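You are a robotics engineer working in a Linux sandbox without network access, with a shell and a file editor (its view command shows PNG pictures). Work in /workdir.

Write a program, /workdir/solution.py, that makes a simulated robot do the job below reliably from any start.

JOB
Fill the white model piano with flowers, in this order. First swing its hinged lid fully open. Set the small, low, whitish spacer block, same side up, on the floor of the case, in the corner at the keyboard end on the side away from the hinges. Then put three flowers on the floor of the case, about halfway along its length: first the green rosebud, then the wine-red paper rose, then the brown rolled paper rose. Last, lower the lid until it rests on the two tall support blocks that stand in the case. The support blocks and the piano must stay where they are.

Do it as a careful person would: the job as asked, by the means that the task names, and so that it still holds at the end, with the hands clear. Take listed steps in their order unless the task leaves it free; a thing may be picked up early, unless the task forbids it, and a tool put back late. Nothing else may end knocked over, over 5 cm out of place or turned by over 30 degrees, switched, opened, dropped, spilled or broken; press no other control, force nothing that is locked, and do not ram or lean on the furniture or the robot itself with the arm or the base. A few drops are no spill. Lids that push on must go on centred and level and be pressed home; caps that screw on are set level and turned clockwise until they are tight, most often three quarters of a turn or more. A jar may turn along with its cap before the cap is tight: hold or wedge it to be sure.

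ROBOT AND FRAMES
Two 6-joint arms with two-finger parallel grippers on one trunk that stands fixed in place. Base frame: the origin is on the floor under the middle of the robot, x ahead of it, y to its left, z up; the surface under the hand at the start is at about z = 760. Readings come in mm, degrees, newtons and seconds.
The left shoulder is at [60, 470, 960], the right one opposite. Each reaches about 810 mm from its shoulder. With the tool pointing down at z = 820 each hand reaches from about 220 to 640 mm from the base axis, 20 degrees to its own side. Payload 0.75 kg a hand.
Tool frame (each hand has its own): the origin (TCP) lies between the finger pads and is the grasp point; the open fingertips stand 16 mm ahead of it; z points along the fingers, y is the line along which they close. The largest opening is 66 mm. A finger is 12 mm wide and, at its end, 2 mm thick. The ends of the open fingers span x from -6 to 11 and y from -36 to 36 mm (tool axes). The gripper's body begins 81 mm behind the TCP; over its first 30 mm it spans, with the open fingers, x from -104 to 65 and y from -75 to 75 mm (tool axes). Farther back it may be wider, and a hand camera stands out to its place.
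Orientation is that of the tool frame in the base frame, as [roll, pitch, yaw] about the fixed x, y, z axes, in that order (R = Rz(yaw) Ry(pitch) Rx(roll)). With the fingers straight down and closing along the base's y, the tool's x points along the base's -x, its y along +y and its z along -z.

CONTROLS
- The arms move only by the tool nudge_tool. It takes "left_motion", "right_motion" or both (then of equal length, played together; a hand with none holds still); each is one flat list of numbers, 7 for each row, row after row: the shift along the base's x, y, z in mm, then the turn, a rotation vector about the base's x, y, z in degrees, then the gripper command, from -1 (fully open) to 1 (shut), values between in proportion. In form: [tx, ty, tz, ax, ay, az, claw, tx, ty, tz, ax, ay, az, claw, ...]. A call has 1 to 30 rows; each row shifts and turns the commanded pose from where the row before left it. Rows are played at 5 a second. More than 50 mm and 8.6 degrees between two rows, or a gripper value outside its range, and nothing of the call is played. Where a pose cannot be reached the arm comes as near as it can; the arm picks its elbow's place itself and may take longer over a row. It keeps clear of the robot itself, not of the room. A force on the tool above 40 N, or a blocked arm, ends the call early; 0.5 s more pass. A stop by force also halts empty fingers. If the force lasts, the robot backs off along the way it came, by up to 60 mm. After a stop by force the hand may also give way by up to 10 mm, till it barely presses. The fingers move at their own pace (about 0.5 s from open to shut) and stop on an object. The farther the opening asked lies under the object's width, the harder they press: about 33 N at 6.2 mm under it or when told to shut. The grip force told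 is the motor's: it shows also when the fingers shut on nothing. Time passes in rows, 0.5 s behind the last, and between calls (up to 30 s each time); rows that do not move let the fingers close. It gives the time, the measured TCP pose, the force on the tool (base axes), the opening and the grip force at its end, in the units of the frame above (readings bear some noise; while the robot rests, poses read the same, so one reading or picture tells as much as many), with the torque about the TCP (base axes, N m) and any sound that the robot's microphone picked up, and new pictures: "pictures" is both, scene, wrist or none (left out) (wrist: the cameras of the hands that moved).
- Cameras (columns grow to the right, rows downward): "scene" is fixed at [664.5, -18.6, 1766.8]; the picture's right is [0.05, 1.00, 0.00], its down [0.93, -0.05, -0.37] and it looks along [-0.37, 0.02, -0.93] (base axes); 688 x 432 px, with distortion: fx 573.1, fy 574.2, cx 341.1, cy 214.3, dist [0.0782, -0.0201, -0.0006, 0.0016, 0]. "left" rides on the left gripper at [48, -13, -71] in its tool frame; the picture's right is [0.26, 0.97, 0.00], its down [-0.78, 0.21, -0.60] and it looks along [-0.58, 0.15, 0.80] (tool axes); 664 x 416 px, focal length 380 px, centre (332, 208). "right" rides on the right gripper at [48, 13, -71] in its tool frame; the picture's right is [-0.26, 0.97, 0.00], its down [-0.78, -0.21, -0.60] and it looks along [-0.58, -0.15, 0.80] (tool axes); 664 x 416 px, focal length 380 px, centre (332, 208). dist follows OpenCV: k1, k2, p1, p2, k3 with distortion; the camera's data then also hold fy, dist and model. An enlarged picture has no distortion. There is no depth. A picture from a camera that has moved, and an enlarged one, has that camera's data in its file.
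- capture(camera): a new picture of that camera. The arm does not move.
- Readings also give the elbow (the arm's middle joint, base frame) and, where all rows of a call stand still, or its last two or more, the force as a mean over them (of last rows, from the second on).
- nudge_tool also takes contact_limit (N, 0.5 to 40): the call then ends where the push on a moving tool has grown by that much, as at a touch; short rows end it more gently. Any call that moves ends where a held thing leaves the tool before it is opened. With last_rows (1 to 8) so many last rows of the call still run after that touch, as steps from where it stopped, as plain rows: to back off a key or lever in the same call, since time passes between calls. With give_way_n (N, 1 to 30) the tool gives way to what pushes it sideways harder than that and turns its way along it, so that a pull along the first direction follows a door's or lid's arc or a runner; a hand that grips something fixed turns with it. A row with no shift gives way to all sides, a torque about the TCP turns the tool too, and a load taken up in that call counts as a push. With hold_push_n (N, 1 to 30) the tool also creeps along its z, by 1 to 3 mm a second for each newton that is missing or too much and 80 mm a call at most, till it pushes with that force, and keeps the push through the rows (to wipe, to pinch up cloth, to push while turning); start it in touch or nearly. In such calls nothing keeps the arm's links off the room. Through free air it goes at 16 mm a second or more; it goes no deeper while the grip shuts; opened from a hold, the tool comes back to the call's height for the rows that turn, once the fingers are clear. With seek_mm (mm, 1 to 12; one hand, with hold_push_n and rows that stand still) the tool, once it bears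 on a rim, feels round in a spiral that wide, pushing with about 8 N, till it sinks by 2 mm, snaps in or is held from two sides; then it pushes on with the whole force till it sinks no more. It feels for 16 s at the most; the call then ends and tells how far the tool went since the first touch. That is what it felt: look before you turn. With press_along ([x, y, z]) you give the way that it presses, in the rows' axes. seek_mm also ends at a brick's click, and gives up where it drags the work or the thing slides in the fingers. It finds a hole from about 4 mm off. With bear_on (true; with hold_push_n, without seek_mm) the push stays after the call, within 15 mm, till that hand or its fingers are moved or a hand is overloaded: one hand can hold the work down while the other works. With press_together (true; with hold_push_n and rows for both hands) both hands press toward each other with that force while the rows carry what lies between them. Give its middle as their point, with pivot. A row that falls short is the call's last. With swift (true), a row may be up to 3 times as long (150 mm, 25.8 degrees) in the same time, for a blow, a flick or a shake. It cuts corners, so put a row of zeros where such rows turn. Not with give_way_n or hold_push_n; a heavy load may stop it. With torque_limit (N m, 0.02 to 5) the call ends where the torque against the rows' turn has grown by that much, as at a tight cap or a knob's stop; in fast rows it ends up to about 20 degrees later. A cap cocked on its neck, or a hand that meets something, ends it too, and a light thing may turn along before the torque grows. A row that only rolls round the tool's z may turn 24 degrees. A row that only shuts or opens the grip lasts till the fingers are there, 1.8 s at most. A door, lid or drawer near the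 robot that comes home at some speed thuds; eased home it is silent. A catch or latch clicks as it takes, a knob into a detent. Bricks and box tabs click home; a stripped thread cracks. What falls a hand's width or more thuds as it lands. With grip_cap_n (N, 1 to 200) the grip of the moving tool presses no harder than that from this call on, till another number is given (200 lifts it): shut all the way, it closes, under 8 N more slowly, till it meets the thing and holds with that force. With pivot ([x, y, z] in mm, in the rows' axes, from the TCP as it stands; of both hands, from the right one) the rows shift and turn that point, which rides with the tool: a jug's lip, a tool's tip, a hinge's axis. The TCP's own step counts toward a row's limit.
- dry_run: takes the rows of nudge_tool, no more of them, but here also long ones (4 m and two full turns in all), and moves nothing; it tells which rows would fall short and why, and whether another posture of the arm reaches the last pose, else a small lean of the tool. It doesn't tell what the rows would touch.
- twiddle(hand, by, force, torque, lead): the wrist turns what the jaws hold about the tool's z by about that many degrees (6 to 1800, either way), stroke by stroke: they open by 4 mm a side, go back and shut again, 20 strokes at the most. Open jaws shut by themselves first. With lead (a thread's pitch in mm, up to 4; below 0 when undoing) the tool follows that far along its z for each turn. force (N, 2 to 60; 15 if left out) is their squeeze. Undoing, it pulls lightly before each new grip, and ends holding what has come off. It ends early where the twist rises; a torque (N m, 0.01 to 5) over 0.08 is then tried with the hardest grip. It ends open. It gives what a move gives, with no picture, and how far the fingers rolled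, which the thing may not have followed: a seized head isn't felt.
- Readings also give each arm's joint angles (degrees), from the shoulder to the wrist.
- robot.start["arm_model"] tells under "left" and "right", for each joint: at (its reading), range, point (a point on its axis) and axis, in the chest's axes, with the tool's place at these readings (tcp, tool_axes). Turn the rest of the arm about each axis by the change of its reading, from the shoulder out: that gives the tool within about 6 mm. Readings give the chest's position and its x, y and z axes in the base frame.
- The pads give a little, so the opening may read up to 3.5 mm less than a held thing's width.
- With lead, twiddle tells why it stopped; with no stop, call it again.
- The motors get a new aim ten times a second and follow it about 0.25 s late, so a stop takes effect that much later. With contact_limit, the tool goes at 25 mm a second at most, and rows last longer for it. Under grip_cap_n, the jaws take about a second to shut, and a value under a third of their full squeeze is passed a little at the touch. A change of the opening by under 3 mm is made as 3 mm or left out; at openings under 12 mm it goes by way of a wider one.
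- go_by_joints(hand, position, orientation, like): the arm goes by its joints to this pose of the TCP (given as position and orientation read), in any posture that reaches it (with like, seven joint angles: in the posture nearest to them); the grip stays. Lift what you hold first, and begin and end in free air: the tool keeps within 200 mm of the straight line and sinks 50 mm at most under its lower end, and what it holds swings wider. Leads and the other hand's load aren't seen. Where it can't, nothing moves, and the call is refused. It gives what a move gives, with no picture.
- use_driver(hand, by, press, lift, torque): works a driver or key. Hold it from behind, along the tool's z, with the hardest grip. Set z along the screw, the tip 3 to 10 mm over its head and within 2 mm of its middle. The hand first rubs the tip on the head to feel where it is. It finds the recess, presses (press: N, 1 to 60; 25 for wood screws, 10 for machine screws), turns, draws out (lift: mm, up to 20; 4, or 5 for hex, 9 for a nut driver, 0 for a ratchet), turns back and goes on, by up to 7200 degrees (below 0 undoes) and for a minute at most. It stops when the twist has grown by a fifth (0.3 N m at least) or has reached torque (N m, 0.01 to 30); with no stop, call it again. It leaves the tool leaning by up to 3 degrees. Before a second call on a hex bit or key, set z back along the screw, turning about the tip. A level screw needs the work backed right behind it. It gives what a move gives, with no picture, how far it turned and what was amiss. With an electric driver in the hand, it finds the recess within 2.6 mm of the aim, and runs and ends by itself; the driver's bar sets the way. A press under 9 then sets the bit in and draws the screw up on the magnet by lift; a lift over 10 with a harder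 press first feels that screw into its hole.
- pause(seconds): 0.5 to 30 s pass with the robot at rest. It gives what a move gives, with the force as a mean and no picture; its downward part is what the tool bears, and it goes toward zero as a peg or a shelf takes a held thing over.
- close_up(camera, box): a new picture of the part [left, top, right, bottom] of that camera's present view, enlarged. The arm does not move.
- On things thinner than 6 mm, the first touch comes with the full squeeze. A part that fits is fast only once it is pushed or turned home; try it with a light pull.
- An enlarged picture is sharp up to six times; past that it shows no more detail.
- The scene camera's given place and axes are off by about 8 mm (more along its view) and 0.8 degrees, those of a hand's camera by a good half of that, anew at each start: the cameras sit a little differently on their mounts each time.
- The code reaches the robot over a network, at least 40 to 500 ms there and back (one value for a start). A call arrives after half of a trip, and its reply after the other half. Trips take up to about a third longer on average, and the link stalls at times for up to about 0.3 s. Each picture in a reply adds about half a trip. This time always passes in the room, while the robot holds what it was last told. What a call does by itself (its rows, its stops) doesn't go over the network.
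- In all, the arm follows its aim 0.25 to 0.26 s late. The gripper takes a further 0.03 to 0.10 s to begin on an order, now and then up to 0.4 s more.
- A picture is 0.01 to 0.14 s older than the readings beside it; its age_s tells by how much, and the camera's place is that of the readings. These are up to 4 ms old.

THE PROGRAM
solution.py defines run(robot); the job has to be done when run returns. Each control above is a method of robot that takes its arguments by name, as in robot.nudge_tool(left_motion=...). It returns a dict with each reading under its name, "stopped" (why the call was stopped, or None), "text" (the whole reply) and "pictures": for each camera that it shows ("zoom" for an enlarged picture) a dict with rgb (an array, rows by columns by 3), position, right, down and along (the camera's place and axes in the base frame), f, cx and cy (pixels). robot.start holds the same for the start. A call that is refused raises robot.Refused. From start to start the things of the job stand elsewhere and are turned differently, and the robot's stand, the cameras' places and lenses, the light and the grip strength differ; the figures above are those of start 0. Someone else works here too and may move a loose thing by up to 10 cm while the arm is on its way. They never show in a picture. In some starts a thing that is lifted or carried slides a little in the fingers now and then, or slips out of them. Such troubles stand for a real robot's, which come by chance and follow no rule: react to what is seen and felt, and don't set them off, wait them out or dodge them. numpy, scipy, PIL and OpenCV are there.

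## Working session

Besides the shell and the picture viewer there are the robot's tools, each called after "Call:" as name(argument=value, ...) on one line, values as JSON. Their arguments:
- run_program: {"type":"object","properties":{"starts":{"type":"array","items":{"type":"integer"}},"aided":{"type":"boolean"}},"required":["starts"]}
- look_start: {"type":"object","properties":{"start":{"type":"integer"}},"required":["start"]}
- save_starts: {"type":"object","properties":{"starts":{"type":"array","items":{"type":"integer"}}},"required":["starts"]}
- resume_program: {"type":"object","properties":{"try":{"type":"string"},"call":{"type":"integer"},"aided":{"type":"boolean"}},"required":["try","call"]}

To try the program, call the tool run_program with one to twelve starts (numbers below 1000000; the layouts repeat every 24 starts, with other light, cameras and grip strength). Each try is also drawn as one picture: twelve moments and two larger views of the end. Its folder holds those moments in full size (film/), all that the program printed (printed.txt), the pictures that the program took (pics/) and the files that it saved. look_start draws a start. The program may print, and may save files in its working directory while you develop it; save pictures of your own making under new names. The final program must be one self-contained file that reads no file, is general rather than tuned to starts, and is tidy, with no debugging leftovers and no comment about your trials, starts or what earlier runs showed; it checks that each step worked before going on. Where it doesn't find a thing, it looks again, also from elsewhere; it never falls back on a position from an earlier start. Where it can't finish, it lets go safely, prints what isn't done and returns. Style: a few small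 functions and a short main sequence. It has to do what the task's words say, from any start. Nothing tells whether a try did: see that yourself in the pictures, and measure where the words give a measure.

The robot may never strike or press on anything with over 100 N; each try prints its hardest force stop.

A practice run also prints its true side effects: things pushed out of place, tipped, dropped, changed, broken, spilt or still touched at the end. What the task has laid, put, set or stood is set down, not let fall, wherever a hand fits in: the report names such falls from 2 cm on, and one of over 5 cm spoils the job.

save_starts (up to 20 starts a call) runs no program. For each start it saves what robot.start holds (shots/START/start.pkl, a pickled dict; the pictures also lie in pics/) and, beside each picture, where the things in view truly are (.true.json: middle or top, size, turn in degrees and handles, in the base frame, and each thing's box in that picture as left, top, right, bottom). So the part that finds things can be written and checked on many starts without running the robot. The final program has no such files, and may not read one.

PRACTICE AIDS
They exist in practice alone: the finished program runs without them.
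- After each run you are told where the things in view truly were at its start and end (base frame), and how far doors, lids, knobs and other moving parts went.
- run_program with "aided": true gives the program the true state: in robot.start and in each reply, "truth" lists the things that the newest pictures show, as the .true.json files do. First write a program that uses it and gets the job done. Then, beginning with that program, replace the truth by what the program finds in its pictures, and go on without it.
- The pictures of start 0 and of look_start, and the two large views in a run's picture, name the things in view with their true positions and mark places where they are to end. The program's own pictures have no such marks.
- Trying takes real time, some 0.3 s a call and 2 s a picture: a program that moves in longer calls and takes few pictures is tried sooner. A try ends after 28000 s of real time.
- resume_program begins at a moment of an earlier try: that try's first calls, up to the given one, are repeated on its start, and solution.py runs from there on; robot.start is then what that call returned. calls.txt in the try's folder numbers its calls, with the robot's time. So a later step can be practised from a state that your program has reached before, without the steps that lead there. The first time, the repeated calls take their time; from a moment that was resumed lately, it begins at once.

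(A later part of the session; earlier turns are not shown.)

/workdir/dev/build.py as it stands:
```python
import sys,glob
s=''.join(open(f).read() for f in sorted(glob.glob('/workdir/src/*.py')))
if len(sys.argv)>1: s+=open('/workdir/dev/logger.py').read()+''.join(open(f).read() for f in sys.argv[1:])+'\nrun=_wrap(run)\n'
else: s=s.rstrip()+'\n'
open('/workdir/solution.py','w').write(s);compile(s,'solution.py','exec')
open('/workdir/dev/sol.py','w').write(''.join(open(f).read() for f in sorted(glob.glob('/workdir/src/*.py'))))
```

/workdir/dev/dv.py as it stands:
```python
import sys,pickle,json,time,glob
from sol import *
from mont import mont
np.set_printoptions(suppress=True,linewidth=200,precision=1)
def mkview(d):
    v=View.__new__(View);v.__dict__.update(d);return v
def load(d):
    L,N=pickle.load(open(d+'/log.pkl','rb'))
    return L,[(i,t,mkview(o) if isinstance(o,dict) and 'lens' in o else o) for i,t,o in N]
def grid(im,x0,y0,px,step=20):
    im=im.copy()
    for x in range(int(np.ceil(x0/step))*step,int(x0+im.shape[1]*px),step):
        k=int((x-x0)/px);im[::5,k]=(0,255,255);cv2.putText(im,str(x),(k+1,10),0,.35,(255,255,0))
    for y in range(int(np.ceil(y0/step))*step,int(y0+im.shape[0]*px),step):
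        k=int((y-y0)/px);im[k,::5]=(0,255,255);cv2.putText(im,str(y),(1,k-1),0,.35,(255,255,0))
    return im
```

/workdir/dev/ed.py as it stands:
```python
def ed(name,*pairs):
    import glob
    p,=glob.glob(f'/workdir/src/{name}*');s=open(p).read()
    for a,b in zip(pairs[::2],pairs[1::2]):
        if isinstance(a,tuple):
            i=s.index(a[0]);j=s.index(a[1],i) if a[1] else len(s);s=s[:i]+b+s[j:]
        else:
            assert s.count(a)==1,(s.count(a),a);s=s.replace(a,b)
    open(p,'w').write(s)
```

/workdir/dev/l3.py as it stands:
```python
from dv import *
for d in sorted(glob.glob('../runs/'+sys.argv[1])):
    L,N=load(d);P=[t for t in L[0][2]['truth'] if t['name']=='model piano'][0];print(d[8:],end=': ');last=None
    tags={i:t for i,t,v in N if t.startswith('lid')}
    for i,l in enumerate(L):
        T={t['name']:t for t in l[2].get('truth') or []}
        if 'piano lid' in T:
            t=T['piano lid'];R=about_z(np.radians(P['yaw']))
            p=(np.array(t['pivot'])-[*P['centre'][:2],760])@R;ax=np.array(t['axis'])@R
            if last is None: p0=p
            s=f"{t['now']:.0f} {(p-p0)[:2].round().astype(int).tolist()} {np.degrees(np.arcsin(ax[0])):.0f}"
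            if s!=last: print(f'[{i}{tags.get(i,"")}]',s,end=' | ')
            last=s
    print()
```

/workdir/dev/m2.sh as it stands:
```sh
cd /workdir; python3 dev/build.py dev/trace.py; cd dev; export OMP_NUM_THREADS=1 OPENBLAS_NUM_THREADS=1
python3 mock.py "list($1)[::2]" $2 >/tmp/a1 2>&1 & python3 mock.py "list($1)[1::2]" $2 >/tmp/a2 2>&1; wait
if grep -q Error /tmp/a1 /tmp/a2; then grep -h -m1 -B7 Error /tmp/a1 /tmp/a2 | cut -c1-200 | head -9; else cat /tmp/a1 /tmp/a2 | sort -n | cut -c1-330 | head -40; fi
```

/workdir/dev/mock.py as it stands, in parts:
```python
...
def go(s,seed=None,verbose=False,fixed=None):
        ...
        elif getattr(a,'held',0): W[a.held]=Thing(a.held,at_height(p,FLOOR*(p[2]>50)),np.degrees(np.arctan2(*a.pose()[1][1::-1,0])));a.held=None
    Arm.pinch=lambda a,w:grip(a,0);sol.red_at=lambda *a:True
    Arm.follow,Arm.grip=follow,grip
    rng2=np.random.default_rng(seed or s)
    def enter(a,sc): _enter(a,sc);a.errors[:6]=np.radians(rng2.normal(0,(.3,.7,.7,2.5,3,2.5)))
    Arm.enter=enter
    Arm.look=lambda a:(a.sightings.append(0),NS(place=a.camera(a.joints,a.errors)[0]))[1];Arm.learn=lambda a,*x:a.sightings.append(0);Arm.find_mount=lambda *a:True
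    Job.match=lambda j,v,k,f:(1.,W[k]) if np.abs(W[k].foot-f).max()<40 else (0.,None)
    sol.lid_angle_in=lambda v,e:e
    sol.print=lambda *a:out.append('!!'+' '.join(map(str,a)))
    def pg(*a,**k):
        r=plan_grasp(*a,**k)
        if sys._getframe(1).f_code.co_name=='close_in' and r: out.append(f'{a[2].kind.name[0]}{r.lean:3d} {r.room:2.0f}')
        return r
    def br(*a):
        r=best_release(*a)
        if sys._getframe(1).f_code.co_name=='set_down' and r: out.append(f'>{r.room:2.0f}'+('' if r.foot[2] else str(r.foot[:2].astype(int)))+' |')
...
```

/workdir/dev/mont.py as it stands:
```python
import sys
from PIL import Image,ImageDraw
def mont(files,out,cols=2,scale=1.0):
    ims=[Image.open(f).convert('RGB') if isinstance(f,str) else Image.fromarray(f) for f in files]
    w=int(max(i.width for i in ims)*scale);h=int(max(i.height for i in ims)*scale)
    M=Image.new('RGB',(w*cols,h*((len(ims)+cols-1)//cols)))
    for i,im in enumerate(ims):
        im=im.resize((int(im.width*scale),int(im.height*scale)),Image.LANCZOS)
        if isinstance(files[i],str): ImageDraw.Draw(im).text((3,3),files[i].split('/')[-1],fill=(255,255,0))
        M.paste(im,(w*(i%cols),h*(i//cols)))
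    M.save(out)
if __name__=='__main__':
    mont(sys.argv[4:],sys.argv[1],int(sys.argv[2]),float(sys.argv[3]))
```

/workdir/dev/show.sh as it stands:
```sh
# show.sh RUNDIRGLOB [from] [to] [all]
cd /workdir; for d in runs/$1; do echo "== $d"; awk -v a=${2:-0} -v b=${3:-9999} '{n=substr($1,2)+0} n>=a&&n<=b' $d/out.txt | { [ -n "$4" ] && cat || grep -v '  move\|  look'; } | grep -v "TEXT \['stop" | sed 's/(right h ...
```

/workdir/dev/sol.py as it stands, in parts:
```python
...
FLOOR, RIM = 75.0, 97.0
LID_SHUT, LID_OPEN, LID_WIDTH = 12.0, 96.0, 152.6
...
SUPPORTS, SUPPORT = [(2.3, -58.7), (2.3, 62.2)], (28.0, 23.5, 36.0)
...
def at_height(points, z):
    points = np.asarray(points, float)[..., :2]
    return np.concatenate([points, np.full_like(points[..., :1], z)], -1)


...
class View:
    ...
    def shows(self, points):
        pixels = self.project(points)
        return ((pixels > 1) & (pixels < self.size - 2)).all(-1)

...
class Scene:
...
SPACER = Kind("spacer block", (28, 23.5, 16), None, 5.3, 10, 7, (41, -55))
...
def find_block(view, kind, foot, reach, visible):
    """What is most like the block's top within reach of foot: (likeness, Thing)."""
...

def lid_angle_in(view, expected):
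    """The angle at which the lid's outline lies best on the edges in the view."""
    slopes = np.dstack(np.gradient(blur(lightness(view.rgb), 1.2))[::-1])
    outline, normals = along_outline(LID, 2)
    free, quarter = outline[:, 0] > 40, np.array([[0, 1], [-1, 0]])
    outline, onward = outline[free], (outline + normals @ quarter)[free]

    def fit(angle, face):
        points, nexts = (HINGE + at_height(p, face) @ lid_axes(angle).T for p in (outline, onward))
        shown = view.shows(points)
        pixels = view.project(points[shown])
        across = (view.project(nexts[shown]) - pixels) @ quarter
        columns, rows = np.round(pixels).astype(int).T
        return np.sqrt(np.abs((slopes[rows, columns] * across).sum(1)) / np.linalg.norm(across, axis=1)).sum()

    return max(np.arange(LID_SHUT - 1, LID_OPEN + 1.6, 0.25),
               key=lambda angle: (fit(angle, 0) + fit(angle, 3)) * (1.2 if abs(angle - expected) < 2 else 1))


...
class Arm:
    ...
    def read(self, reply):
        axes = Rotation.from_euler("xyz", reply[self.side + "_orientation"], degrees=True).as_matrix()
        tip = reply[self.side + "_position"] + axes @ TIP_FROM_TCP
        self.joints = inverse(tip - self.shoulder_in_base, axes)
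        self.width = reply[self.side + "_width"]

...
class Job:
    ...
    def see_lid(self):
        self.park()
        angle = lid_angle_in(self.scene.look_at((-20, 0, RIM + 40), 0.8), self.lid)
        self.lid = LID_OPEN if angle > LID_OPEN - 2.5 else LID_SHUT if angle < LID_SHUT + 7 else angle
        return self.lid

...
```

Call:
run_program(starts=[28,53,25,66], aided=true)

```text
start 28: the program ran to its end; ended at 211 s after 112 calls; force stops 0; side effects: none; picture: runs/046_start28/film.png
truly, at the start (base frame, mm): piano lid middle [499.0, -68.0, 873.0], turned to 11.9 degrees (shut 12.0, open 96.0); low spacer block middle [452.0, -214.0, 768.0], turned -113.0 degrees; green rosebud middle [337.0, -132.0, 773.0], turned 62.0 degrees; piano case top [513.0, -57.0, 835.0], turned -135.0 degrees; wine-red paper rose middle [417.0, -167.0, 774.0], turned 135.0 degrees; rolled paper rose middle [591.0, 191.0, 768.0], turned -53.0 degrees; tall support block middle [445.0, -38.0, 853.0], turned -135.0 degrees; tall support block middle [530.0, -124.0, 853.0], turned -135.0 degrees; model piano middle [488.0, -78.0, 808.0], turned -135.0 degrees; sanding block middle [530.0, -361.0, 775.0], turned -45.0 degrees
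truly, at the end (base frame, mm): piano lid middle [499.0, -68.0, 873.0], turned to 11.9 degrees (shut 12.0, open 96.0); low spacer block middle [452.0, -214.0, 768.0], turned -113.0 degrees; green rosebud middle [337.0, -132.0, 773.0], turned 62.0 degrees; piano case top [513.0, -57.0, 835.0], turned -135.0 degrees; wine-red paper rose middle [417.0, -167.0, 774.0], turned 135.0 degrees; rolled paper rose middle [591.0, 191.0, 768.0], turned -53.0 degrees; piece of cream muslin middle [449.0, -721.0, 860.0], its own corners [[473.0, -599.0, 861.0], [329.0, -734.0, 861.0], [422.0, -838.0, 861.0], [566.0, -703.0, 861.0]], 100% lying open; sanding block middle [530.0, -361.0, 775.0], turned -45.0 degrees; sponge middle [647.0, -484.0, 776.0]; tall support block middle [530.0, -124.0, 853.0], turned -135.0 degrees
truly, parts that move: piano lid turns from 12 (shut) to 96 (open) degrees: 11.9 at the start, 11.9 to 96 on the way, 11.9 at the end

start 53: the program ran to its end; ended at 220 s after 104 calls; force stops 0; side effects: none; picture: runs/046_start53/film.png
truly, at the start (base frame, mm): piano lid middle [534.0, -33.0, 873.0], turned to 11.9 degrees (shut 12.0, open 96.0); low spacer block middle [485.0, -165.0, 768.0], turned 101.0 degrees; piano case front corner top [450.0, -32.0, 835.0], turned -135.0 degrees; green rosebud middle [368.0, -47.0, 773.0], turned 15.0 degrees; piano case top [549.0, -22.0, 835.0], turned -135.0 degrees; wine-red paper rose middle [441.0, -124.0, 774.0], turned 103.0 degrees; rolled paper rose middle [578.0, 168.0, 768.0], turned 41.0 degrees; tall support block middle [566.0, -88.0, 853.0], turned -135.0 degrees; model piano middle [523.0, -42.0, 808.0], turned -135.0 degrees
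truly, at the end (base frame, mm): piano lid middle [534.0, -33.0, 873.0], turned to 11.9 degrees (shut 12.0, open 96.0); low spacer block middle [485.0, -165.0, 768.0], turned 101.0 degrees; green rosebud middle [368.0, -47.0, 773.0], turned 15.0 degrees; piano case top [548.0, -22.0, 835.0], turned -135.0 degrees; wine-red paper rose middle [441.0, -124.0, 774.0], turned 103.0 degrees; rolled paper rose middle [578.0, 168.0, 768.0], turned 41.0 degrees; piece of cream muslin middle [484.0, -686.0, 860.0], its own corners [[508.0, -564.0, 861.0], [364.0, -699.0, 861.0], [457.0, -802.0, 861.0], [601.0, -668.0, 861.0]], 100% lying open; sanding block middle [566.0, -325.0, 775.0], turned -45.0 degrees
truly, parts that move: piano lid turns from 12 (shut) to 96 (open) degrees: 11.9 at the start, 11.9 to 96 on the way, 11.9 at the end

start 25: the program ran to its end; ended at 196 s after 99 calls; force stops 0; side effects: none; picture: runs/046_start25/film.png
truly, at the start (base frame, mm): piano lid middle [534.0, -104.0, 873.0], turned to 11.9 degrees (shut 12.0, open 96.0); low spacer block middle [432.0, -233.0, 768.0], turned 16.0 degrees; green rosebud middle [351.0, -114.0, 773.0], turned -149.0 degrees; piano case top [549.0, -92.0, 835.0], turned -135.0 degrees; wine-red paper rose middle [394.0, -192.0, 774.0], turned -26.0 degrees; rolled paper rose middle [556.0, 18.0, 768.0], turned -3.0 degrees; tall support block middle [480.0, -73.0, 853.0], turned -135.0 degrees; tall support block middle [566.0, -159.0, 853.0], turned -135.0 degrees; model piano middle [523.0, -113.0, 808.0], turned -135.0 degrees
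truly, at the end (base frame, mm): piano lid middle [534.0, -104.0, 873.0], turned to 11.9 degrees (shut 12.0, open 96.0); low spacer block middle [432.0, -233.0, 768.0], turned 16.0 degrees; green rosebud middle [351.0, -114.0, 773.0], turned -149.0 degrees; piano case top [548.0, -92.0, 835.0], turned -135.0 degrees; wine-red paper rose middle [394.0, -192.0, 774.0], turned -26.0 degrees; rolled paper rose middle [556.0, 18.0, 768.0], turned -3.0 degrees; sanding block middle [566.0, -396.0, 775.0], turned -45.0 degrees; piece of cream muslin middle [484.0, -757.0, 860.0], its own corners [[508.0, -635.0, 861.0], [364.0, -769.0, 861.0], [457.0, -873.0, 861.0], [601.0, -738.0, 861.0]], 100% lying open; tall support block middle [565.0, -159.0, 853.0], turned -135.0 degrees
truly, parts that move: piano lid turns from 12 (shut) to 96 (open) degrees: 11.9 at the start, 11.9 to 96 on the way, 11.9 at the end

start 66: the program ran to its end; ended at 192 s after 105 calls; force stops 0; side effects: none; picture: runs/046_start66/film.png
truly, at the start (base frame, mm): piano lid middle [499.0, -68.0, 873.0], turned to 11.9 degrees (shut 12.0, open 96.0); low spacer block middle [444.0, -185.0, 768.0], turned 27.0 degrees; piano case front corner top [415.0, -68.0, 835.0], turned -135.0 degrees; green rosebud middle [311.0, -24.0, 773.0], turned -125.0 degrees; piano case top [513.0, -57.0, 835.0], turned -135.0 degrees; wine-red paper rose middle [359.0, -154.0, 774.0], turned 131.0 degrees; rolled paper rose middle [503.0, 159.0, 768.0], turned -149.0 degrees; tall support block middle [530.0, -124.0, 853.0], turned -135.0 degrees; model piano middle [488.0, -78.0, 808.0], turned -135.0 degrees; sanding block middle [530.0, -361.0, 775.0], turned -45.0 degrees
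truly, at the end (base frame, mm): piano lid middle [499.0, -68.0, 873.0], turned to 11.9 degrees (shut 12.0, open 96.0); low spacer block middle [444.0, -185.0, 768.0], turned 27.0 degrees; green rosebud middle [311.0, -24.0, 773.0], turned -125.0 degrees; piano case top [513.0, -57.0, 835.0], turned -135.0 degrees; wine-red paper rose middle [359.0, -154.0, 774.0], turned 131.0 degrees; rolled paper rose middle [503.0, 159.0, 768.0], turned -149.0 degrees; piece of cream muslin middle [449.0, -721.0, 860.0], its own corners [[473.0, -599.0, 861.0], [329.0, -734.0, 861.0], [422.0, -838.0, 861.0], [566.0, -703.0, 861.0]], 100% lying open; sanding block middle [530.0, -361.0, 775.0], turned -45.0 degrees; sponge middle [647.0, -484.0, 776.0]; tall support block middle [530.0, -124.0, 853.0], turned -135.0 degrees
truly, parts that move: piano lid turns from 12 (shut) to 96 (open) degrees: 11.9 at the start, 11.9 to 96 on the way, 11.9 at the end
```

```bash
cd /workdir/dev; python3 l3.py '046*' | sed 's/ -0 / /g; s/ \[0, 0\]//g' | cut -c1-330; grep -h "TEXT" ../runs/046*/out.txt | cut -c1-120 | head; cat > l4.py <<'E'
from dv import *
D=[]
for d in sorted(glob.glob('../runs/046*')):
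    L,N=load(d);print(d[8:],end=': ')
    for i,t,v in N:
        if t.startswith('lid'):
            now=[T['now'] for l in L[:i+2] for T in l[2].get('truth') or [] if T['name']=='piano lid'][-1]
            D.append((now,v));print(f'{now:.0f}:{lid_angle_in(v,-9):.0f}',end=' ')
    print()
mont([v.rgb[40:400,150:500] for n,v in D[:12]],'../view/a.png',4,.9)
E
python3 l4.py
```

```text
046_start25: [0] 12 | [26] 13 | [29] 20 | [32] 34 | [35] 60 | [38] 80 | [41] 85 | [44] 88 | [47] 96 | [64] 36 | [65] 12 | [79] 70 | [80] 96 | [92] 36 [1, 1] | [93] 12 [1, 1] | 
046_start28: [0] 12 | [40] 13 | [43] 20 | [46] 33 | [49] 59 | [51] 60 | [52] 79 | [55] 86 | [58] 87 | [61] 96 | [79] 35 | [80] 12 | [93] 69 | [94] 96 | [106] 34 | [107] 12 | 
046_start53: [0] 12 | [34] 14 | [37] 21 | [40] 34 | [43] 59 | [46] 79 | [47lid80] 80 | [49] 85 | [52] 87 | [53lid88] 88 | [55] 96 | [72] 36 | [73] 12 | [85] 70 | [86] 96 | [98] 35 | [99] 12 | 
046_start66: [0] 12 | [35] 14 | [38] 21 | [41] 34 | [44] 60 | [47] 79 | [50] 86 | [53] 88 | [56] 96 | [73] 35 | [74] 12 | [86] 70 | [87] 96 | [99] 35 | [100] 12 | 
[107] TEXT ['heard: thud']
[74] TEXT ['heard: thud']
046_start25: 12:12 13:14 20:20 34:34 60:40 80:80 85:86 88:88 96:40 96:96 96:96 12:12 12:12 96:96 96:96 12:12 
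046_start28: 12:13 13:14 20:20 33:33 60:22 79:22 86:86 87:87 96:13 96:12 96:12 12:13 12:13 96:12 96:12 12:13 
046_start53: 12:12 14:14 21:22 34:34 59:60 80:80 85:86 88:88 96:34 96:96 96:96 12:12 12:12 96:96 96:96 12:12 
046_start66: 12:11 14:13 21:21 34:34 60:28 79:28 86:29 88:29 96:29 96:96 96:96 12:11 12:11 96:96 96:96 12:11 
```

View /workdir/view/a.png

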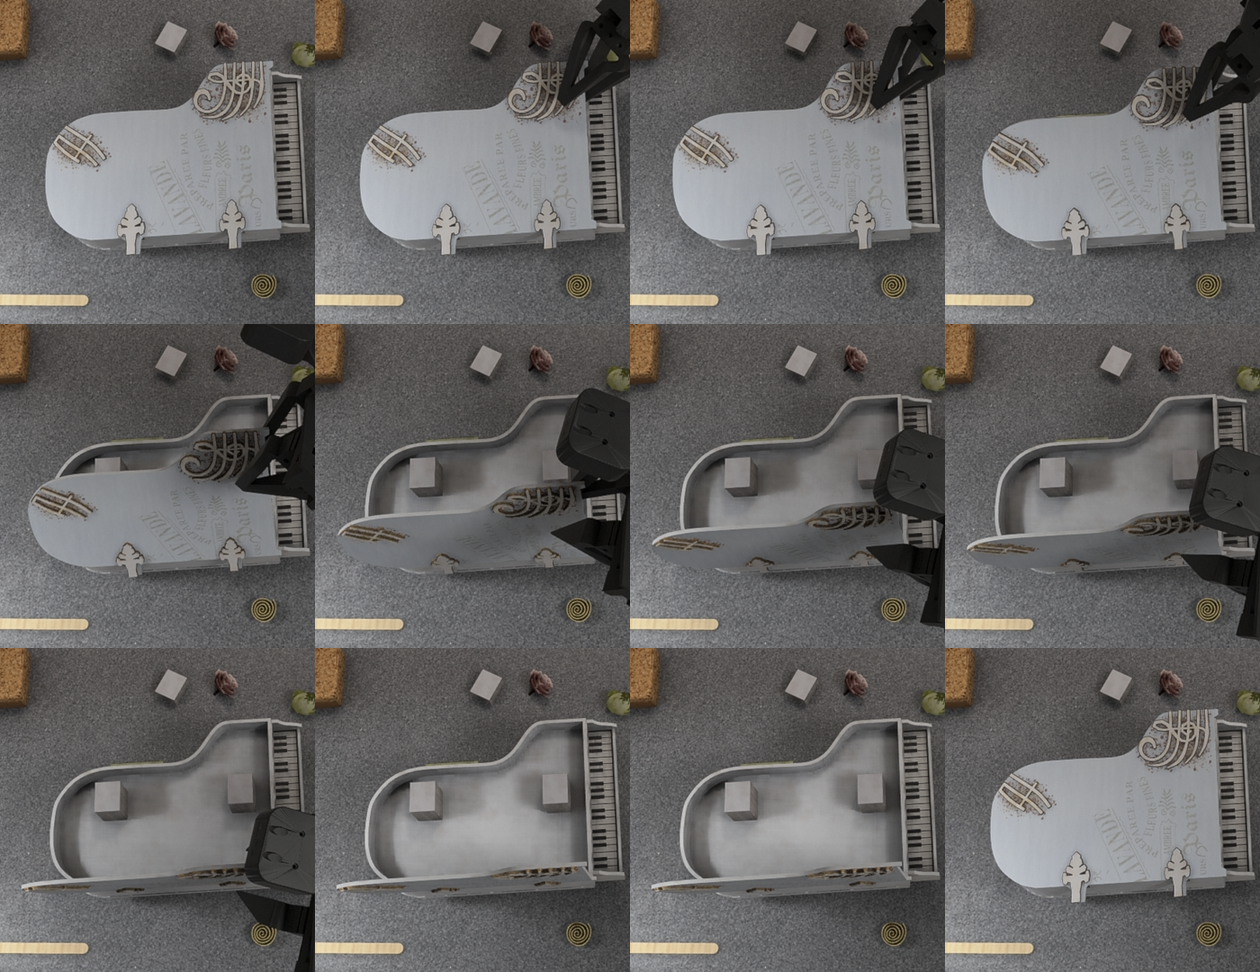

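```bash
cd /workdir/dev && cat > l5.py <<'E'
from dv import *
K=SPACER._replace(size=SUPPORT);up=[];down=[]
for d in sorted(glob.glob('../runs/046*')+glob.glob('../runs/037*')+glob.glob('../runs/023*')+glob.glob('../runs/015*')):
    L,N=load(d);seen=set()
    for i,t,v in N:
        if t=='zoom' and v.shows(np.array([[-25,-85,111],[30,-85,111],[-25,90,111],[30,90,111.]])).all():
            now=[T['now'] for l in L[:i+1] for T in l[2].get('truth') or [] if T['name']=='piano lid'][-1]
            if (round(now),i//60) in seen: continue
            seen.add((round(now),i//60))
            s=[round(float(find_block(v,K,at_height(m,FLOOR),4,v.shows)[0]),2) for m in SUPPORTS]
            (up if now>70 else down).append((max(s),s,now,d[8:]))
print(len(up),sorted(up)[:6]);print(len(down),sorted(down)[::-1][:6])
E
python3 l5.py
```

```text
76 [(0.61, [0.61, 0.59], 96.0, '015_start5'), (0.63, [0.63, 0.6], 96.0, '015_start5'), (0.63, [0.63, 0.6], 96.0, '015_start5'), (0.65, [0.65, 0.6], 96.0, '015_start5'), (0.76, [0.55, 0.76], 96.0, '023_start38'), (0.77, [0.7, 0.77], 96.0, '046_start66')]
58 [(0.86, [0.07, 0.86], 59.4, '046_start28'), (0.41, [0.07, 0.41], 60.3, '046_start66'), (0.24, [0.06, 0.24], 59.4, '046_start53'), (0.22, [0.1, 0.22], 60.0, '046_start25'), (0.16, [0.16, 0.07], 34.2, '046_start53'), (0.15, [0.15, 0.07], 11.9, '015_start5')]
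```

```bash
cd /workdir/dev && python3 - <<'E'
from ed import ed
ed('25','''def lid_angle_in(view, expected):
    """The angle at which the lid's outline lies best on the edges in the view."""''','''def lid_angle_in(view):
    """The angle at which the lid's outline lies best on the edges in the view.
    The case's rim has the same outline, but with the lid up the support blocks show."""''',
('    return max(np.arange(LID_SHUT - 1',None),
'''    support = SPACER._replace(size=SUPPORT)
    up = any(find_block(view, support, at_height(middle, FLOOR), 4, view.shows)[0] > 0.38 for middle in SUPPORTS)
    return max(np.arange(55, LID_OPEN + 1.6, 0.25) if up else np.arange(LID_SHUT - 1, 65, 0.25),
               key=lambda angle: fit(angle, 0) + fit(angle, 3))


''')
ed('60','0.8), self.lid)','0.8))','LID_SHUT if angle < LID_SHUT + 7','LID_SHUT if angle < LID_SHUT + 6')
s=open('mock.py').read().replace("sol.lid_angle_in=lambda v,e:e","sol.lid_angle_in=lambda v:sys._getframe(1).f_locals['self'].lid");open('mock.py','w').write(s)
E
cd .. && python3 dev/build.py dev/trace.py && cd dev && sed -i 's/lid_angle_in(v,-9)/lid_angle_in(v)/; s/046\*/04[56]*/; s/:.0f}.,end/:.1f}'"'"',end/' l4.py && python3 l4.py
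```

```text
045_start25: 12:12.5 13:14.0 20:21.5 34:34.0 60:39.8 80:80.5 87:87.0 96:96.8 96:96.8 96:96.5 96:96.5 12:21.0 12:21.0 96:40.0 96:40.0 12:14.5 
045_start28: 12:12.5 14:14.8 20:21.0 34:21.0 61:14.5 80:15.8 87:16.2 96:16.2 96:16.2 96:16.2 96:16.2 12:12.8 12:12.8 96:11.0 96:11.0 12:11.8 
045_start53: 12:12.2 14:19.0 20:24.0 35:31.8 61:34.8 80:35.8 85:35.8 96:35.8 96:35.8 96:35.8 96:35.8 12:23.2 12:23.2 12:22.8 12:22.8 12:23.2 
045_start66: 12:11.2 13:12.5 22:22.2 34:28.8 60:59.5 81:26.0 86:26.0 96:26.0 96:26.0 96:20.2 96:20.2 12:15.0 12:15.0 96:21.2 96:21.5 12:17.5 
046_start25: 12:12.5 13:13.8 20:20.2 34:34.2 60:39.5 80:79.8 85:85.5 88:88.0 96:96.2 96:96.2 96:96.2 12:12.5 12:12.5 96:96.2 96:96.2 12:12.5 
046_start28: 12:12.8 13:13.8 20:20.5 33:33.2 60:59.8 79:79.2 86:85.8 87:87.2 96:96.2 96:96.2 96:96.2 12:12.8 12:12.8 96:96.2 96:96.2 12:12.8 
046_start53: 12:12.0 14:14.2 21:21.5 34:34.2 59:59.8 80:79.8 85:85.5 88:87.8 96:96.2 96:96.2 96:96.2 12:12.0 12:12.0 96:96.2 96:96.2 12:12.0 
046_start66: 12:11.2 14:13.2 21:20.8 34:33.5 60:60.5 79:79.5 86:85.8 88:88.0 96:96.2 96:96.2 96:96.2 12:11.2 12:11.2 96:96.2 96:96.2 12:11.2 
```

```bash
cd /workdir/dev && python3 - <<'E'
from ed import ed
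ed('25','FLOOR), 4, view.shows)','FLOOR), 15, view.shows)')
ed('60','angle < LID_SHUT + 6','angle < LID_SHUT + 10')
E
sed -i 's/FLOOR),4,v.shows/FLOOR),15,v.shows/; s/(up if now>70 else down)/(up if now>70 else down if now<40 else [])/' l5.py; python3 l5.py | cut -c1-250; bash m2.sh 'range(1000,1048)' | grep '!!\|Error' | sed 's/HIGH[^e]*e[0-9-]*//g' | cut -c1-250; cd ..; python3 dev/build.py dev/trace.py
```

```text
76 [(0.63, [0.63, 0.6], 96.0, '015_start5'), (0.64, [0.64, 0.59], 96.0, '015_start5'), (0.64, [0.64, 0.6], 96.0, '015_start5'), (0.66, [0.66, 0.6], 96.0, '015_start5'), (0.76, [0.55, 0.76], 96.0, '023_start38'), (0.77, [0.7, 0.77], 96.0, '046_start66
54 [(0.25, [0.25, 0.17], 34.2, '046_start53'), (0.2, [0.15, 0.2], 11.9, '015_start5'), (0.2, [0.14, 0.2], 11.9, '015_start16'), (0.19, [0.19, 0.06], 11.9, '046_start53'), (0.19, [0.17, 0.19], 33.8, '046_start66'), (0.19, [0.17, 0.19], 11.9, '015_star
```

Call:
run_program(starts=[28,53,61,62,66,42,56,29,37,41], aided=true)

```text
start 28: the program ran to its end; ended at 351 s after 158 calls; force stops 0; side effects: none; picture: runs/047_start28/film.png
truly, at the start (base frame, mm): piano lid middle [499.0, -68.0, 873.0], turned to 11.9 degrees (shut 12.0, open 96.0); low spacer block middle [452.0, -214.0, 768.0], turned -113.0 degrees; green rosebud middle [337.0, -132.0, 773.0], turned 62.0 degrees; piano case top [513.0, -57.0, 835.0], turned -135.0 degrees; wine-red paper rose middle [417.0, -167.0, 774.0], turned 135.0 degrees; rolled paper rose middle [591.0, 191.0, 768.0], turned -53.0 degrees; tall support block middle [445.0, -38.0, 853.0], turned -135.0 degrees; tall support block middle [530.0, -124.0, 853.0], turned -135.0 degrees; model piano middle [488.0, -78.0, 808.0],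 turned -135.0 degrees; sanding block middle [530.0, -361.0, 775.0], turned -45.0 degrees
truly, at the end (base frame, mm): piano lid middle [499.0, -68.0, 873.0], turned to 11.9 degrees (shut 12.0, open 96.0); piano case front corner top [415.0, -68.0, 835.0], turned -135.0 degrees; green rosebud middle [504.0, -37.0, 848.0], turned 47.0 degrees; piano case top [513.0, -57.0, 835.0], turned -135.0 degrees; wine-red paper rose middle [517.0, -72.0, 849.0], turned 165.0 degrees; rolled paper rose middle [483.0, -67.0, 843.0], turned -38.0 degrees; piece of cream muslin middle [449.0, -721.0, 860.0], its own corners [[473.0, -599.0, 861.0], [329.0, -734.0, 861.0], [422.0, -838.0, 861.0], [566.0, -703.0, 861.0]], 100% lying open; sanding block middle [530.0, -361.0, 775.0], turned -45.0 degrees; sponge middle [647.0, -484.0, 776.0]
truly, parts that move: piano lid turns from 12 (shut) to 96 (open) degrees: 11.9 at the start, 11.9 to 96 on the way, 11.9 at the end

start 53: the program ran to its end; ended at 392 s after 161 calls; force stops 0; side effects: none; picture: runs/047_start53/film.png
truly, at the start (base frame, mm): piano lid middle [534.0, -33.0, 873.0], turned to 11.9 degrees (shut 12.0, open 96.0); low spacer block middle [485.0, -165.0, 768.0], turned 101.0 degrees; piano case front corner top [450.0, -32.0, 835.0], turned -135.0 degrees; green rosebud middle [368.0, -47.0, 773.0], turned 15.0 degrees; piano case top [549.0, -22.0, 835.0], turned -135.0 degrees; wine-red paper rose middle [441.0, -124.0, 774.0], turned 103.0 degrees; rolled paper rose middle [578.0, 168.0, 768.0], turned 41.0 degrees; tall support block middle [566.0, -88.0, 853.0], turned -135.0 degrees; model piano middle [523.0, -42.0, 808.0], turned -135.0 degrees
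truly, at the end (base frame, mm): piano lid middle [534.0, -33.0, 873.0], turned to 11.9 degrees (shut 12.0, open 96.0); green rosebud middle [539.0, 1.0, 848.0], turned 68.0 degrees; piano case top [549.0, -22.0, 835.0], turned -135.0 degrees; rolled paper rose middle [520.0, -35.0, 843.0], turned 170.0 degrees; piece of cream muslin middle [484.0, -686.0, 860.0], its own corners [[508.0, -564.0, 861.0], [364.0, -699.0, 861.0], [457.0, -802.0, 861.0], [601.0, -668.0, 861.0]], 100% lying open; sanding block middle [566.0, -325.0, 775.0], turned -45.0 degrees
truly, parts that move: piano lid turns from 12 (shut) to 96 (open) degrees: 11.9 at the start, 11.9 to 96 on the way, 11.9 at the end

start 61: the program ran to its end; ended at 527 s after 193 calls; force stops 0; side effects: none; picture: runs/047_start61/film.png
truly, at the start (base frame, mm): piano lid middle [499.0, -68.0, 873.0], turned to 11.9 degrees (shut 12.0, open 96.0); low spacer block middle [434.0, -204.0, 768.0], turned -72.0 degrees; piano case front corner top [415.0, -68.0, 835.0], turned -135.0 degrees; green rosebud middle [330.0, -89.0, 773.0], turned 175.0 degrees; piano case top [513.0, -57.0, 835.0], turned -135.0 degrees; wine-red paper rose middle [380.0, -134.0, 774.0], turned 150.0 degrees; rolled paper rose middle [484.0, 109.0, 768.0], turned -99.0 degrees; model piano middle [488.0, -78.0, 808.0], turned -135.0 degrees; tall support block middle [530.0, -124.0, 853.0], turned -135.0 degrees
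truly, at the end (base frame, mm): piano lid middle [499.0, -68.0, 873.0], turned to 11.9 degrees (shut 12.0, open 96.0); piano case top [513.0, -57.0, 835.0], turned -135.0 degrees; rolled paper rose middle [485.0, -71.0, 843.0], turned 52.0 degrees; sanding block middle [530.0, -361.0, 775.0], turned -45.0 degrees; piece of cream muslin middle [449.0, -721.0, 860.0], its own corners [[473.0, -599.0, 861.0], [329.0, -734.0, 861.0], [422.0, -837.0, 861.0], [566.0, -703.0, 861.0]], 100% lying open; tall support block middle [530.0, -124.0, 853.0], turned -135.0 degrees; sponge middle [647.0, -484.0, 776.0]
truly, parts that move: piano lid turns from 12 (shut) to 96 (open) degrees: 11.9 at the start, 11.9 to 96 on the way, 11.9 at the end
Trouble: the right arm was stopped: stopped in row 1 (right hand): the held thing left the tool; the commanded pose is now the measured one
Trouble: the right hand has no room to take the rolled paper rose

start 62: the program ran to its end; ended at 479 s after 228 calls; force stops 0; side effects: none; picture: runs/047_start62/film.png
truly, at the start (base frame, mm): piano lid middle [499.0, -68.0, 873.0], turned to 11.9 degrees (shut 12.0, open 96.0); low spacer block middle [465.0, -206.0, 768.0], turned -31.0 degrees; piano case front corner top [415.0, -68.0, 835.0], turned -135.0 degrees; green rosebud middle [368.0, -124.0, 773.0], turned -21.0 degrees; piano case top [513.0, -57.0, 835.0], turned -135.0 degrees; wine-red paper rose middle [398.0, -182.0, 774.0], turned 32.0 degrees; rolled paper rose middle [549.0, 114.0, 768.0], turned 155.0 degrees; tall support block middle [445.0, -38.0, 853.0], turned -135.0 degrees; tall support block middle [530.0, -124.0, 853.0], turned -135.0 degrees; model piano middle [488.0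, -78.0, 808.0], turned -135.0 degrees; sanding block middle [530.0, -361.0, 775.0], turned -45.0 degrees
truly, at the end (base frame, mm): piano lid middle [551.0, -17.0, 923.0], turned to 96.0 degrees (shut 12.0, open 96.0); low spacer block middle [420.0, -68.0, 843.0], turned 134.0 degrees; piano case front corner top [415.0, -68.0, 835.0], turned -135.0 degrees; green rosebud middle [368.0, -124.0, 773.0], turned -21.0 degrees; piano case top [513.0, -57.0, 835.0], turned -135.0 degrees; wine-red paper rose middle [398.0, -182.0, 774.0], turned 32.0 degrees; rolled paper rose middle [325.0, -57.0, 768.0], turned -152.0 degrees; piece of cream muslin middle [449.0, -721.0, 860.0], its own corners [[473.0, -599.0, 861.0], [329.0, -734.0, 861.0], [422.0, -838.0, 861.0], [566.0, -703.0, 861.0]], 100% lying open; sanding block middle [530.0, -361.0, 775.0], turned -45.0 degrees
truly, parts that move: piano lid turns from 12 (shut) to 96 (open) degrees: 11.9 at the start, 11.9 to 96 on the way, 96 at the end
Trouble: the right hand does not get to its goal
Trouble: the right hand does not get to its goal
Trouble: the right hand does not get to its goal
Trouble: the right hand does not get to its goal
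Trouble: the right hand does not get to its goal
Trouble: the right hand does not get to its goal
Trouble: the right hand does not get to its goal
Trouble: the right hand does not get to its goal
Not done: set the green rosebud in the case; set the wine-red paper rose in the case; set the rolled paper rose in the case; lower the lid

start 66: the program ran to its end; ended at 358 s after 171 calls; force stops 0; side effects: none; picture: runs/047_start66/film.png
truly, at the start (base frame, mm): piano lid middle [499.0, -68.0, 873.0], turned to 11.9 degrees (shut 12.0, open 96.0); low spacer block middle [444.0, -185.0, 768.0], turned 27.0 degrees; piano case front corner top [415.0, -68.0, 835.0], turned -135.0 degrees; green rosebud middle [311.0, -24.0, 773.0], turned -125.0 degrees; piano case top [513.0, -57.0, 835.0], turned -135.0 degrees; wine-red paper rose middle [359.0, -154.0, 774.0], turned 131.0 degrees; rolled paper rose middle [503.0, 159.0, 768.0], turned -149.0 degrees; tall support block middle [530.0, -124.0, 853.0], turned -135.0 degrees; model piano middle [488.0, -78.0, 808.0], turned -135.0 degrees; sanding block middle [530.0, -361.0, 775.0], turned -45.0 degrees
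truly, at the end (base frame, mm): piano lid middle [499.0, -68.0, 873.0], turned to 11.9 degrees (shut 12.0, open 96.0); green rosebud middle [498.0, -40.0, 848.0], turned 15.0 degrees; piano case top [513.0, -57.0, 835.0], turned -135.0 degrees; rolled paper rose middle [485.0, -68.0, 843.0], turned 6.0 degrees; piece of cream muslin middle [449.0, -721.0, 860.0], its own corners [[473.0, -599.0, 861.0], [329.0, -734.0, 861.0], [422.0, -838.0, 861.0], [566.0, -703.0, 861.0]], 100% lying open; sanding block middle [530.0, -361.0, 775.0], turned -45.0 degrees; sponge middle [647.0, -484.0, 776.0]
truly, parts that move: piano lid turns from 12 (shut) to 96 (open) degrees: 11.9 at the start, 11.9 to 96 on the way, 11.9 at the end

start 42: the program ran to its end; ended at 375 s after 163 calls; force stops 0; side effects: none; picture: runs/047_start42/film.png
truly, at the start (base frame, mm): piano lid middle [499.0, -68.0, 873.0], turned to 11.9 degrees (shut 12.0, open 96.0); low spacer block middle [444.0, -185.0, 768.0], turned 27.0 degrees; green rosebud middle [311.0, -24.0, 773.0], turned -125.0 degrees; piano case top [513.0, -57.0, 835.0], turned -135.0 degrees; wine-red paper rose middle [359.0, -154.0, 774.0], turned 131.0 degrees; rolled paper rose middle [503.0, 159.0, 768.0], turned -149.0 degrees; tall support block middle [445.0, -38.0, 853.0], turned -135.0 degrees; tall support block middle [530.0, -124.0, 853.0], turned -135.0 degrees; model piano middle [488.0, -78.0, 808.0], turned -135.0 degrees
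truly, at the end (base frame, mm): piano lid middle [499.0, -68.0, 873.0], turned to 11.9 degrees (shut 12.0, open 96.0); piano case top [513.0, -57.0, 835.0], turned -135.0 degrees; rolled paper rose middle [480.0, -71.0, 843.0], turned 14.0 degrees; piece of cream muslin middle [449.0, -721.0, 860.0], its own corners [[473.0, -599.0, 861.0], [329.0, -734.0, 861.0], [422.0, -837.0, 861.0], [566.0, -703.0, 861.0]], 100% lying open; sanding block middle [530.0, -361.0, 775.0], turned -45.0 degrees; sponge middle [647.0, -484.0, 776.0]
truly, parts that move: piano lid turns from 12 (shut) to 96 (open) degrees: 11.9 at the start, 11.9 to 96 on the way, 11.9 at the end

start 56: the program ran to its end; ended at 402 s after 180 calls; force stops 0; side effects: none; picture: runs/047_start56/film.png
truly, at the start (base frame, mm): piano lid middle [499.0, -68.0, 873.0], turned to 11.9 degrees (shut 12.0, open 96.0); low spacer block middle [424.0, -210.0, 768.0], turned -27.0 degrees; piano case front corner top [415.0, -68.0, 835.0], turned -135.0 degrees; green rosebud middle [319.0, -76.0, 773.0], turned 101.0 degrees; piano case top [513.0, -57.0, 835.0], turned -135.0 degrees; wine-red paper rose middle [380.0, -134.0, 774.0], turned 143.0 degrees; rolled paper rose middle [570.0, 167.0, 768.0], turned -153.0 degrees; tall support block middle [530.0, -124.0, 853.0], turned -135.0 degrees; model piano middle [488.0, -78.0, 808.0], turned -135.0 degrees
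truly, at the end (base frame, mm): piano lid middle [499.0, -68.0, 873.0], turned to 11.9 degrees (shut 12.0, open 96.0); green rosebud middle [497.0, -41.0, 848.0], turned 99.0 degrees; piano case top [513.0, -57.0, 835.0], turned -135.0 degrees; rolled paper rose middle [482.0, -68.0, 843.0], turned 152.0 degrees; piece of cream muslin middle [449.0, -721.0, 860.0], its own corners [[473.0, -599.0, 861.0], [329.0, -734.0, 861.0], [422.0, -838.0, 861.0], [566.0, -703.0, 861.0]], 100% lying open; sanding block middle [530.0, -361.0, 775.0], turned -45.0 degrees; tall support block middle [530.0, -124.0, 853.0], turned -135.0 degrees; sponge middle [647.0, -484.0, 776.0]
truly, parts that move: piano lid turns from 12 (shut) to 96 (open) degrees: 11.9 at the start, 11.9 to 96 on the way, 11.9 at the end
Trouble: there is no room to set the rolled paper rose down
Trouble: there is no room to set the rolled paper rose down

start 29: the program ran to its end; ended at 421 s after 165 calls; force stops 0; side effects: none; picture: runs/047_start29/film.png
truly, at the start (base frame, mm): piano lid middle [534.0, -33.0, 873.0], turned to 11.9 degrees (shut 12.0, open 96.0); low spacer block middle [485.0, -165.0, 768.0], turned 101.0 degrees; piano case front corner top [450.0, -32.0, 835.0], turned -135.0 degrees; green rosebud middle [368.0, -47.0, 773.0], turned 15.0 degrees; piano case top [549.0, -22.0, 835.0], turned -135.0 degrees; wine-red paper rose middle [441.0, -124.0, 774.0], turned 103.0 degrees; rolled paper rose middle [578.0, 168.0, 768.0], turned 41.0 degrees; tall support block middle [480.0, -3.0, 853.0], turned -135.0 degrees; tall support block middle [566.0, -88.0, 853.0], turned -135.0 degrees; model piano middle [523.0, -42.0, 808.0], turned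 -135.0 degrees
truly, at the end (base frame, mm): piano lid middle [534.0, -33.0, 873.0], turned to 11.9 degrees (shut 12.0, open 96.0); green rosebud middle [536.0, -3.0, 848.0], turned 64.0 degrees; piano case top [549.0, -22.0, 835.0], turned -135.0 degrees; rolled paper rose middle [523.0, -37.0, 843.0], turned 120.0 degrees; piece of cream muslin middle [484.0, -686.0, 860.0], its own corners [[508.0, -564.0, 861.0], [364.0, -699.0, 861.0], [457.0, -802.0, 861.0], [601.0, -668.0, 861.0]], 100% lying open; sanding block middle [566.0, -325.0, 775.0], turned -45.0 degrees
truly, parts that move: piano lid turns from 12 (shut) to 96 (open) degrees: 11.9 at the start, 11.9 to 96 on the way, 11.9 at the end
Trouble: the right arm was stopped: stopped in row 3 (right hand): the held thing left the tool; the commanded pose is now the measured one

start 37: the program ran to its end; ended at 277 s after 138 calls; force stops 0; side effects: none; picture: runs/047_start37/film.png
truly, at the start (base frame, mm): piano lid middle [499.0, -68.0, 873.0], turned to 11.9 degrees (shut 12.0, open 96.0); low spacer block middle [434.0, -204.0, 768.0], turned -72.0 degrees; piano case front corner top [415.0, -68.0, 835.0], turned -135.0 degrees; green rosebud middle [330.0, -89.0, 773.0], turned 175.0 degrees; piano case top [513.0, -57.0, 835.0], turned -135.0 degrees; wine-red paper rose middle [380.0, -134.0, 774.0], turned 150.0 degrees; rolled paper rose middle [484.0, 109.0, 768.0], turned -99.0 degrees; tall support block middle [530.0, -124.0, 853.0], turned -135.0 degrees; model piano middle [488.0, -78.0, 808.0], turned -135.0 degrees
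truly, at the end (base frame, mm): piano lid middle [551.0, -17.0, 923.0], turned to 96.0 degrees (shut 12.0, open 96.0); low spacer block middle [421.0, -67.0, 843.0], turned 135.0 degrees; piano case front corner top [415.0, -68.0, 835.0], turned -135.0 degrees; green rosebud middle [499.0, -43.0, 848.0], turned 146.0 degrees; piano case top [513.0, -57.0, 835.0], turned -135.0 degrees; wine-red paper rose middle [523.0, -71.0, 849.0], turned 162.0 degrees; rolled paper rose middle [368.0, -22.0, 768.0], turned 17.0 degrees; sanding block middle [530.0, -361.0, 775.0], turned -45.0 degrees; piece of cream muslin middle [449.0, -721.0, 860.0], its own corners [[473.0, -599.0, 861.0], [329.0, -734.0, 861.0], [422.0, -838.0, 861.0], [566.0, -703.0, 861.0]], 100% lying open; tall support block middle [530.0, -124.0, 853.0], turned -135.0 degrees; sponge middle [647.0, -484.0, 776.0]
truly, parts that move: piano lid turns from 12 (shut) to 96 (open) degrees: 11.9 at the start, 11.9 to 96 on the way, 96 at the end
Trouble: no hand reaches the rolled paper rose
Trouble: no hand reaches the rolled paper rose
Trouble: no hand reaches the rolled paper rose
Trouble: no hand reaches the rolled paper rose
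Trouble: no hand reaches the rolled paper rose
Trouble: no hand reaches the rolled paper rose
Trouble: no hand reaches the rolled paper rose
Trouble: no hand reaches the rolled paper rose
Not done: set the rolled paper rose in the case; lower the lid

start 41: the program ran to its end; ended at 393 s after 168 calls; force stops 0; side effects: none; picture: runs/047_start41/film.png
truly, at the start (base frame, mm): piano lid middle [499.0, -68.0, 873.0], turned to 11.9 degrees (shut 12.0, open 96.0); low spacer block middle [454.0, -206.0, 768.0], turned 153.0 degrees; piano case front corner top [415.0, -68.0, 835.0], turned -135.0 degrees; green rosebud middle [351.0, -127.0, 773.0], turned -127.0 degrees; piano case top [513.0, -57.0, 835.0], turned -135.0 degrees; wine-red paper rose middle [402.0, -163.0, 774.0], turned 76.0 degrees; rolled paper rose middle [438.0, 85.0, 768.0], turned -179.0 degrees; tall support block middle [530.0, -124.0, 853.0], turned -135.0 degrees; model piano middle [488.0, -78.0, 808.0], turned -135.0 degrees
truly, at the end (base frame, mm): piano lid middle [499.0, -68.0, 873.0], turned to 11.9 degrees (shut 12.0, open 96.0); piano case front corner top [415.0, -68.0, 835.0], turned -135.0 degrees; piano case top [513.0, -57.0, 835.0], turned -135.0 degrees; rolled paper rose middle [485.0, -73.0, 843.0], turned -85.0 degrees; piece of cream muslin middle [449.0, -721.0, 860.0], its own corners [[473.0, -599.0, 861.0], [329.0, -734.0, 861.0], [422.0, -838.0, 861.0], [566.0, -703.0, 861.0]], 100% lying open; sanding block middle [530.0, -361.0, 775.0], turned -45.0 degrees; sponge middle [647.0, -484.0, 776.0]
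truly, parts that move: piano lid turns from 12 (shut) to 96 (open) degrees: 11.9 at the start, 11.9 to 96 on the way, 11.9 at the end
Trouble: the right arm was stopped: stopped in row 1 (right hand): the held thing left the tool; the commanded pose is now the measured one
```

```bash
cd /workdir/dev && cp -r ../src src_047; grep -n -m2 PRINT ../runs/047_start62/out.txt; awk '/find green/{c++} c>=2' ../runs/047_start62/out.txt | sed 's/  */ /g' | cut -c1-260 | head -16; bash show.sh 047_start37 | grep 'find \|release\|plan' | head -24
```

```text
93:[95] PRINT Trouble: the right hand does not get to its goal
119:[110] PRINT Trouble: the right hand does not get to its goal
[16] find spacer -> [125.7 51. 0. ] 63 T [127.3 50.9 8. ] tilt 0
[16] find green -> [ 118.7 -102.4 0. ] 71 T [ 119.5 -103.9 13. ] tilt 0
[16] find wine-r -> [113.6 -33.7 0. ] 18 T [116. -36.8 14. ] tilt 0
[16] find rolled -> [-128.7 -135.6 0. ] 44 T [-129.4 -135.1 8. ] tilt 0
[20] plan -> [-128.7 -135.6 0. ] yaw 224 lean 15 open 44 room 17.9
[27] best_release left rolled 15 31.80 -> [ 90. -150. 0.] yaw -15 lean 15 open 32 room 9.0
[52] find spacer -> [125.7 51. 0. ] 63 T [127.3 50.9 8. ] tilt 0
[56] plan -> [125.7 51. 0. ] yaw 153 lean -5 open 48 room 18.0
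[63] best_release right spacer -5 34.80 -> [ 41. -55. 75.] yaw 0 lean -5 open 35 room 2.5
[74] find spacer -> [ 38.5 -54.5 75. ] 90 T [ 39.6 -55.2 83. ] tilt 0
[74] find green -> [ 118.8 -102.3 0. ] 74 T [ 119.5 -103.9 13. ] tilt 0
[74] plan -> [ 118.8 -102.3 0. ] yaw 344 lean 30 open 46 room 16.1
[81] best_release right green 30 31.20 -> [-35. -18. 75.] yaw -45 lean 30 open 31 room 5.3
[92] find green -> [-32.6 -16.1 75. ] 23 T [-32.5 -17. 88. ] tilt 0
[92] find wine-r -> [113.6 -33.8 0. ] 18 T [116. -36.8 14. ] tilt 0
[92] plan -> [113.6 -33.8 0. ] yaw 33 lean 30 open 50 room 16.8
[110] best_release right wine-r 30 35.40 -> [-31. 22. 75.] yaw 45 lean 30 open 35 room 4.3
[123] find wine-r -> [-31.5 21.8 75. ] 38 T [-29.7 19.8 89. ] tilt 0
[138] find rolled -> [-117.1 120.7 0. ] 86 T [ 45.3 -124.5 8. ] tilt 0
[138] find rolled -> [-117.1 120.6 0. ] 87 T [ 45.3 -124.5 8. ] tilt 0
[138] find rolled -> [-117.1 120.9 0. ] 87 T [ 45.3 -124.5 8. ] tilt 0
[138] find rolled -> [-117.2 120.7 0. ] 87 T [ 45.3 -124.5 8. ] tilt 0
[138] find rolled -> [-117.2 120.6 0. ] 87 T [ 45.3 -124.5 8. ] tilt 0
[138] find rolled -> [-117.1 120.8 0. ] 87 T [ 45.3 -124.5 8. ] tilt 0
```

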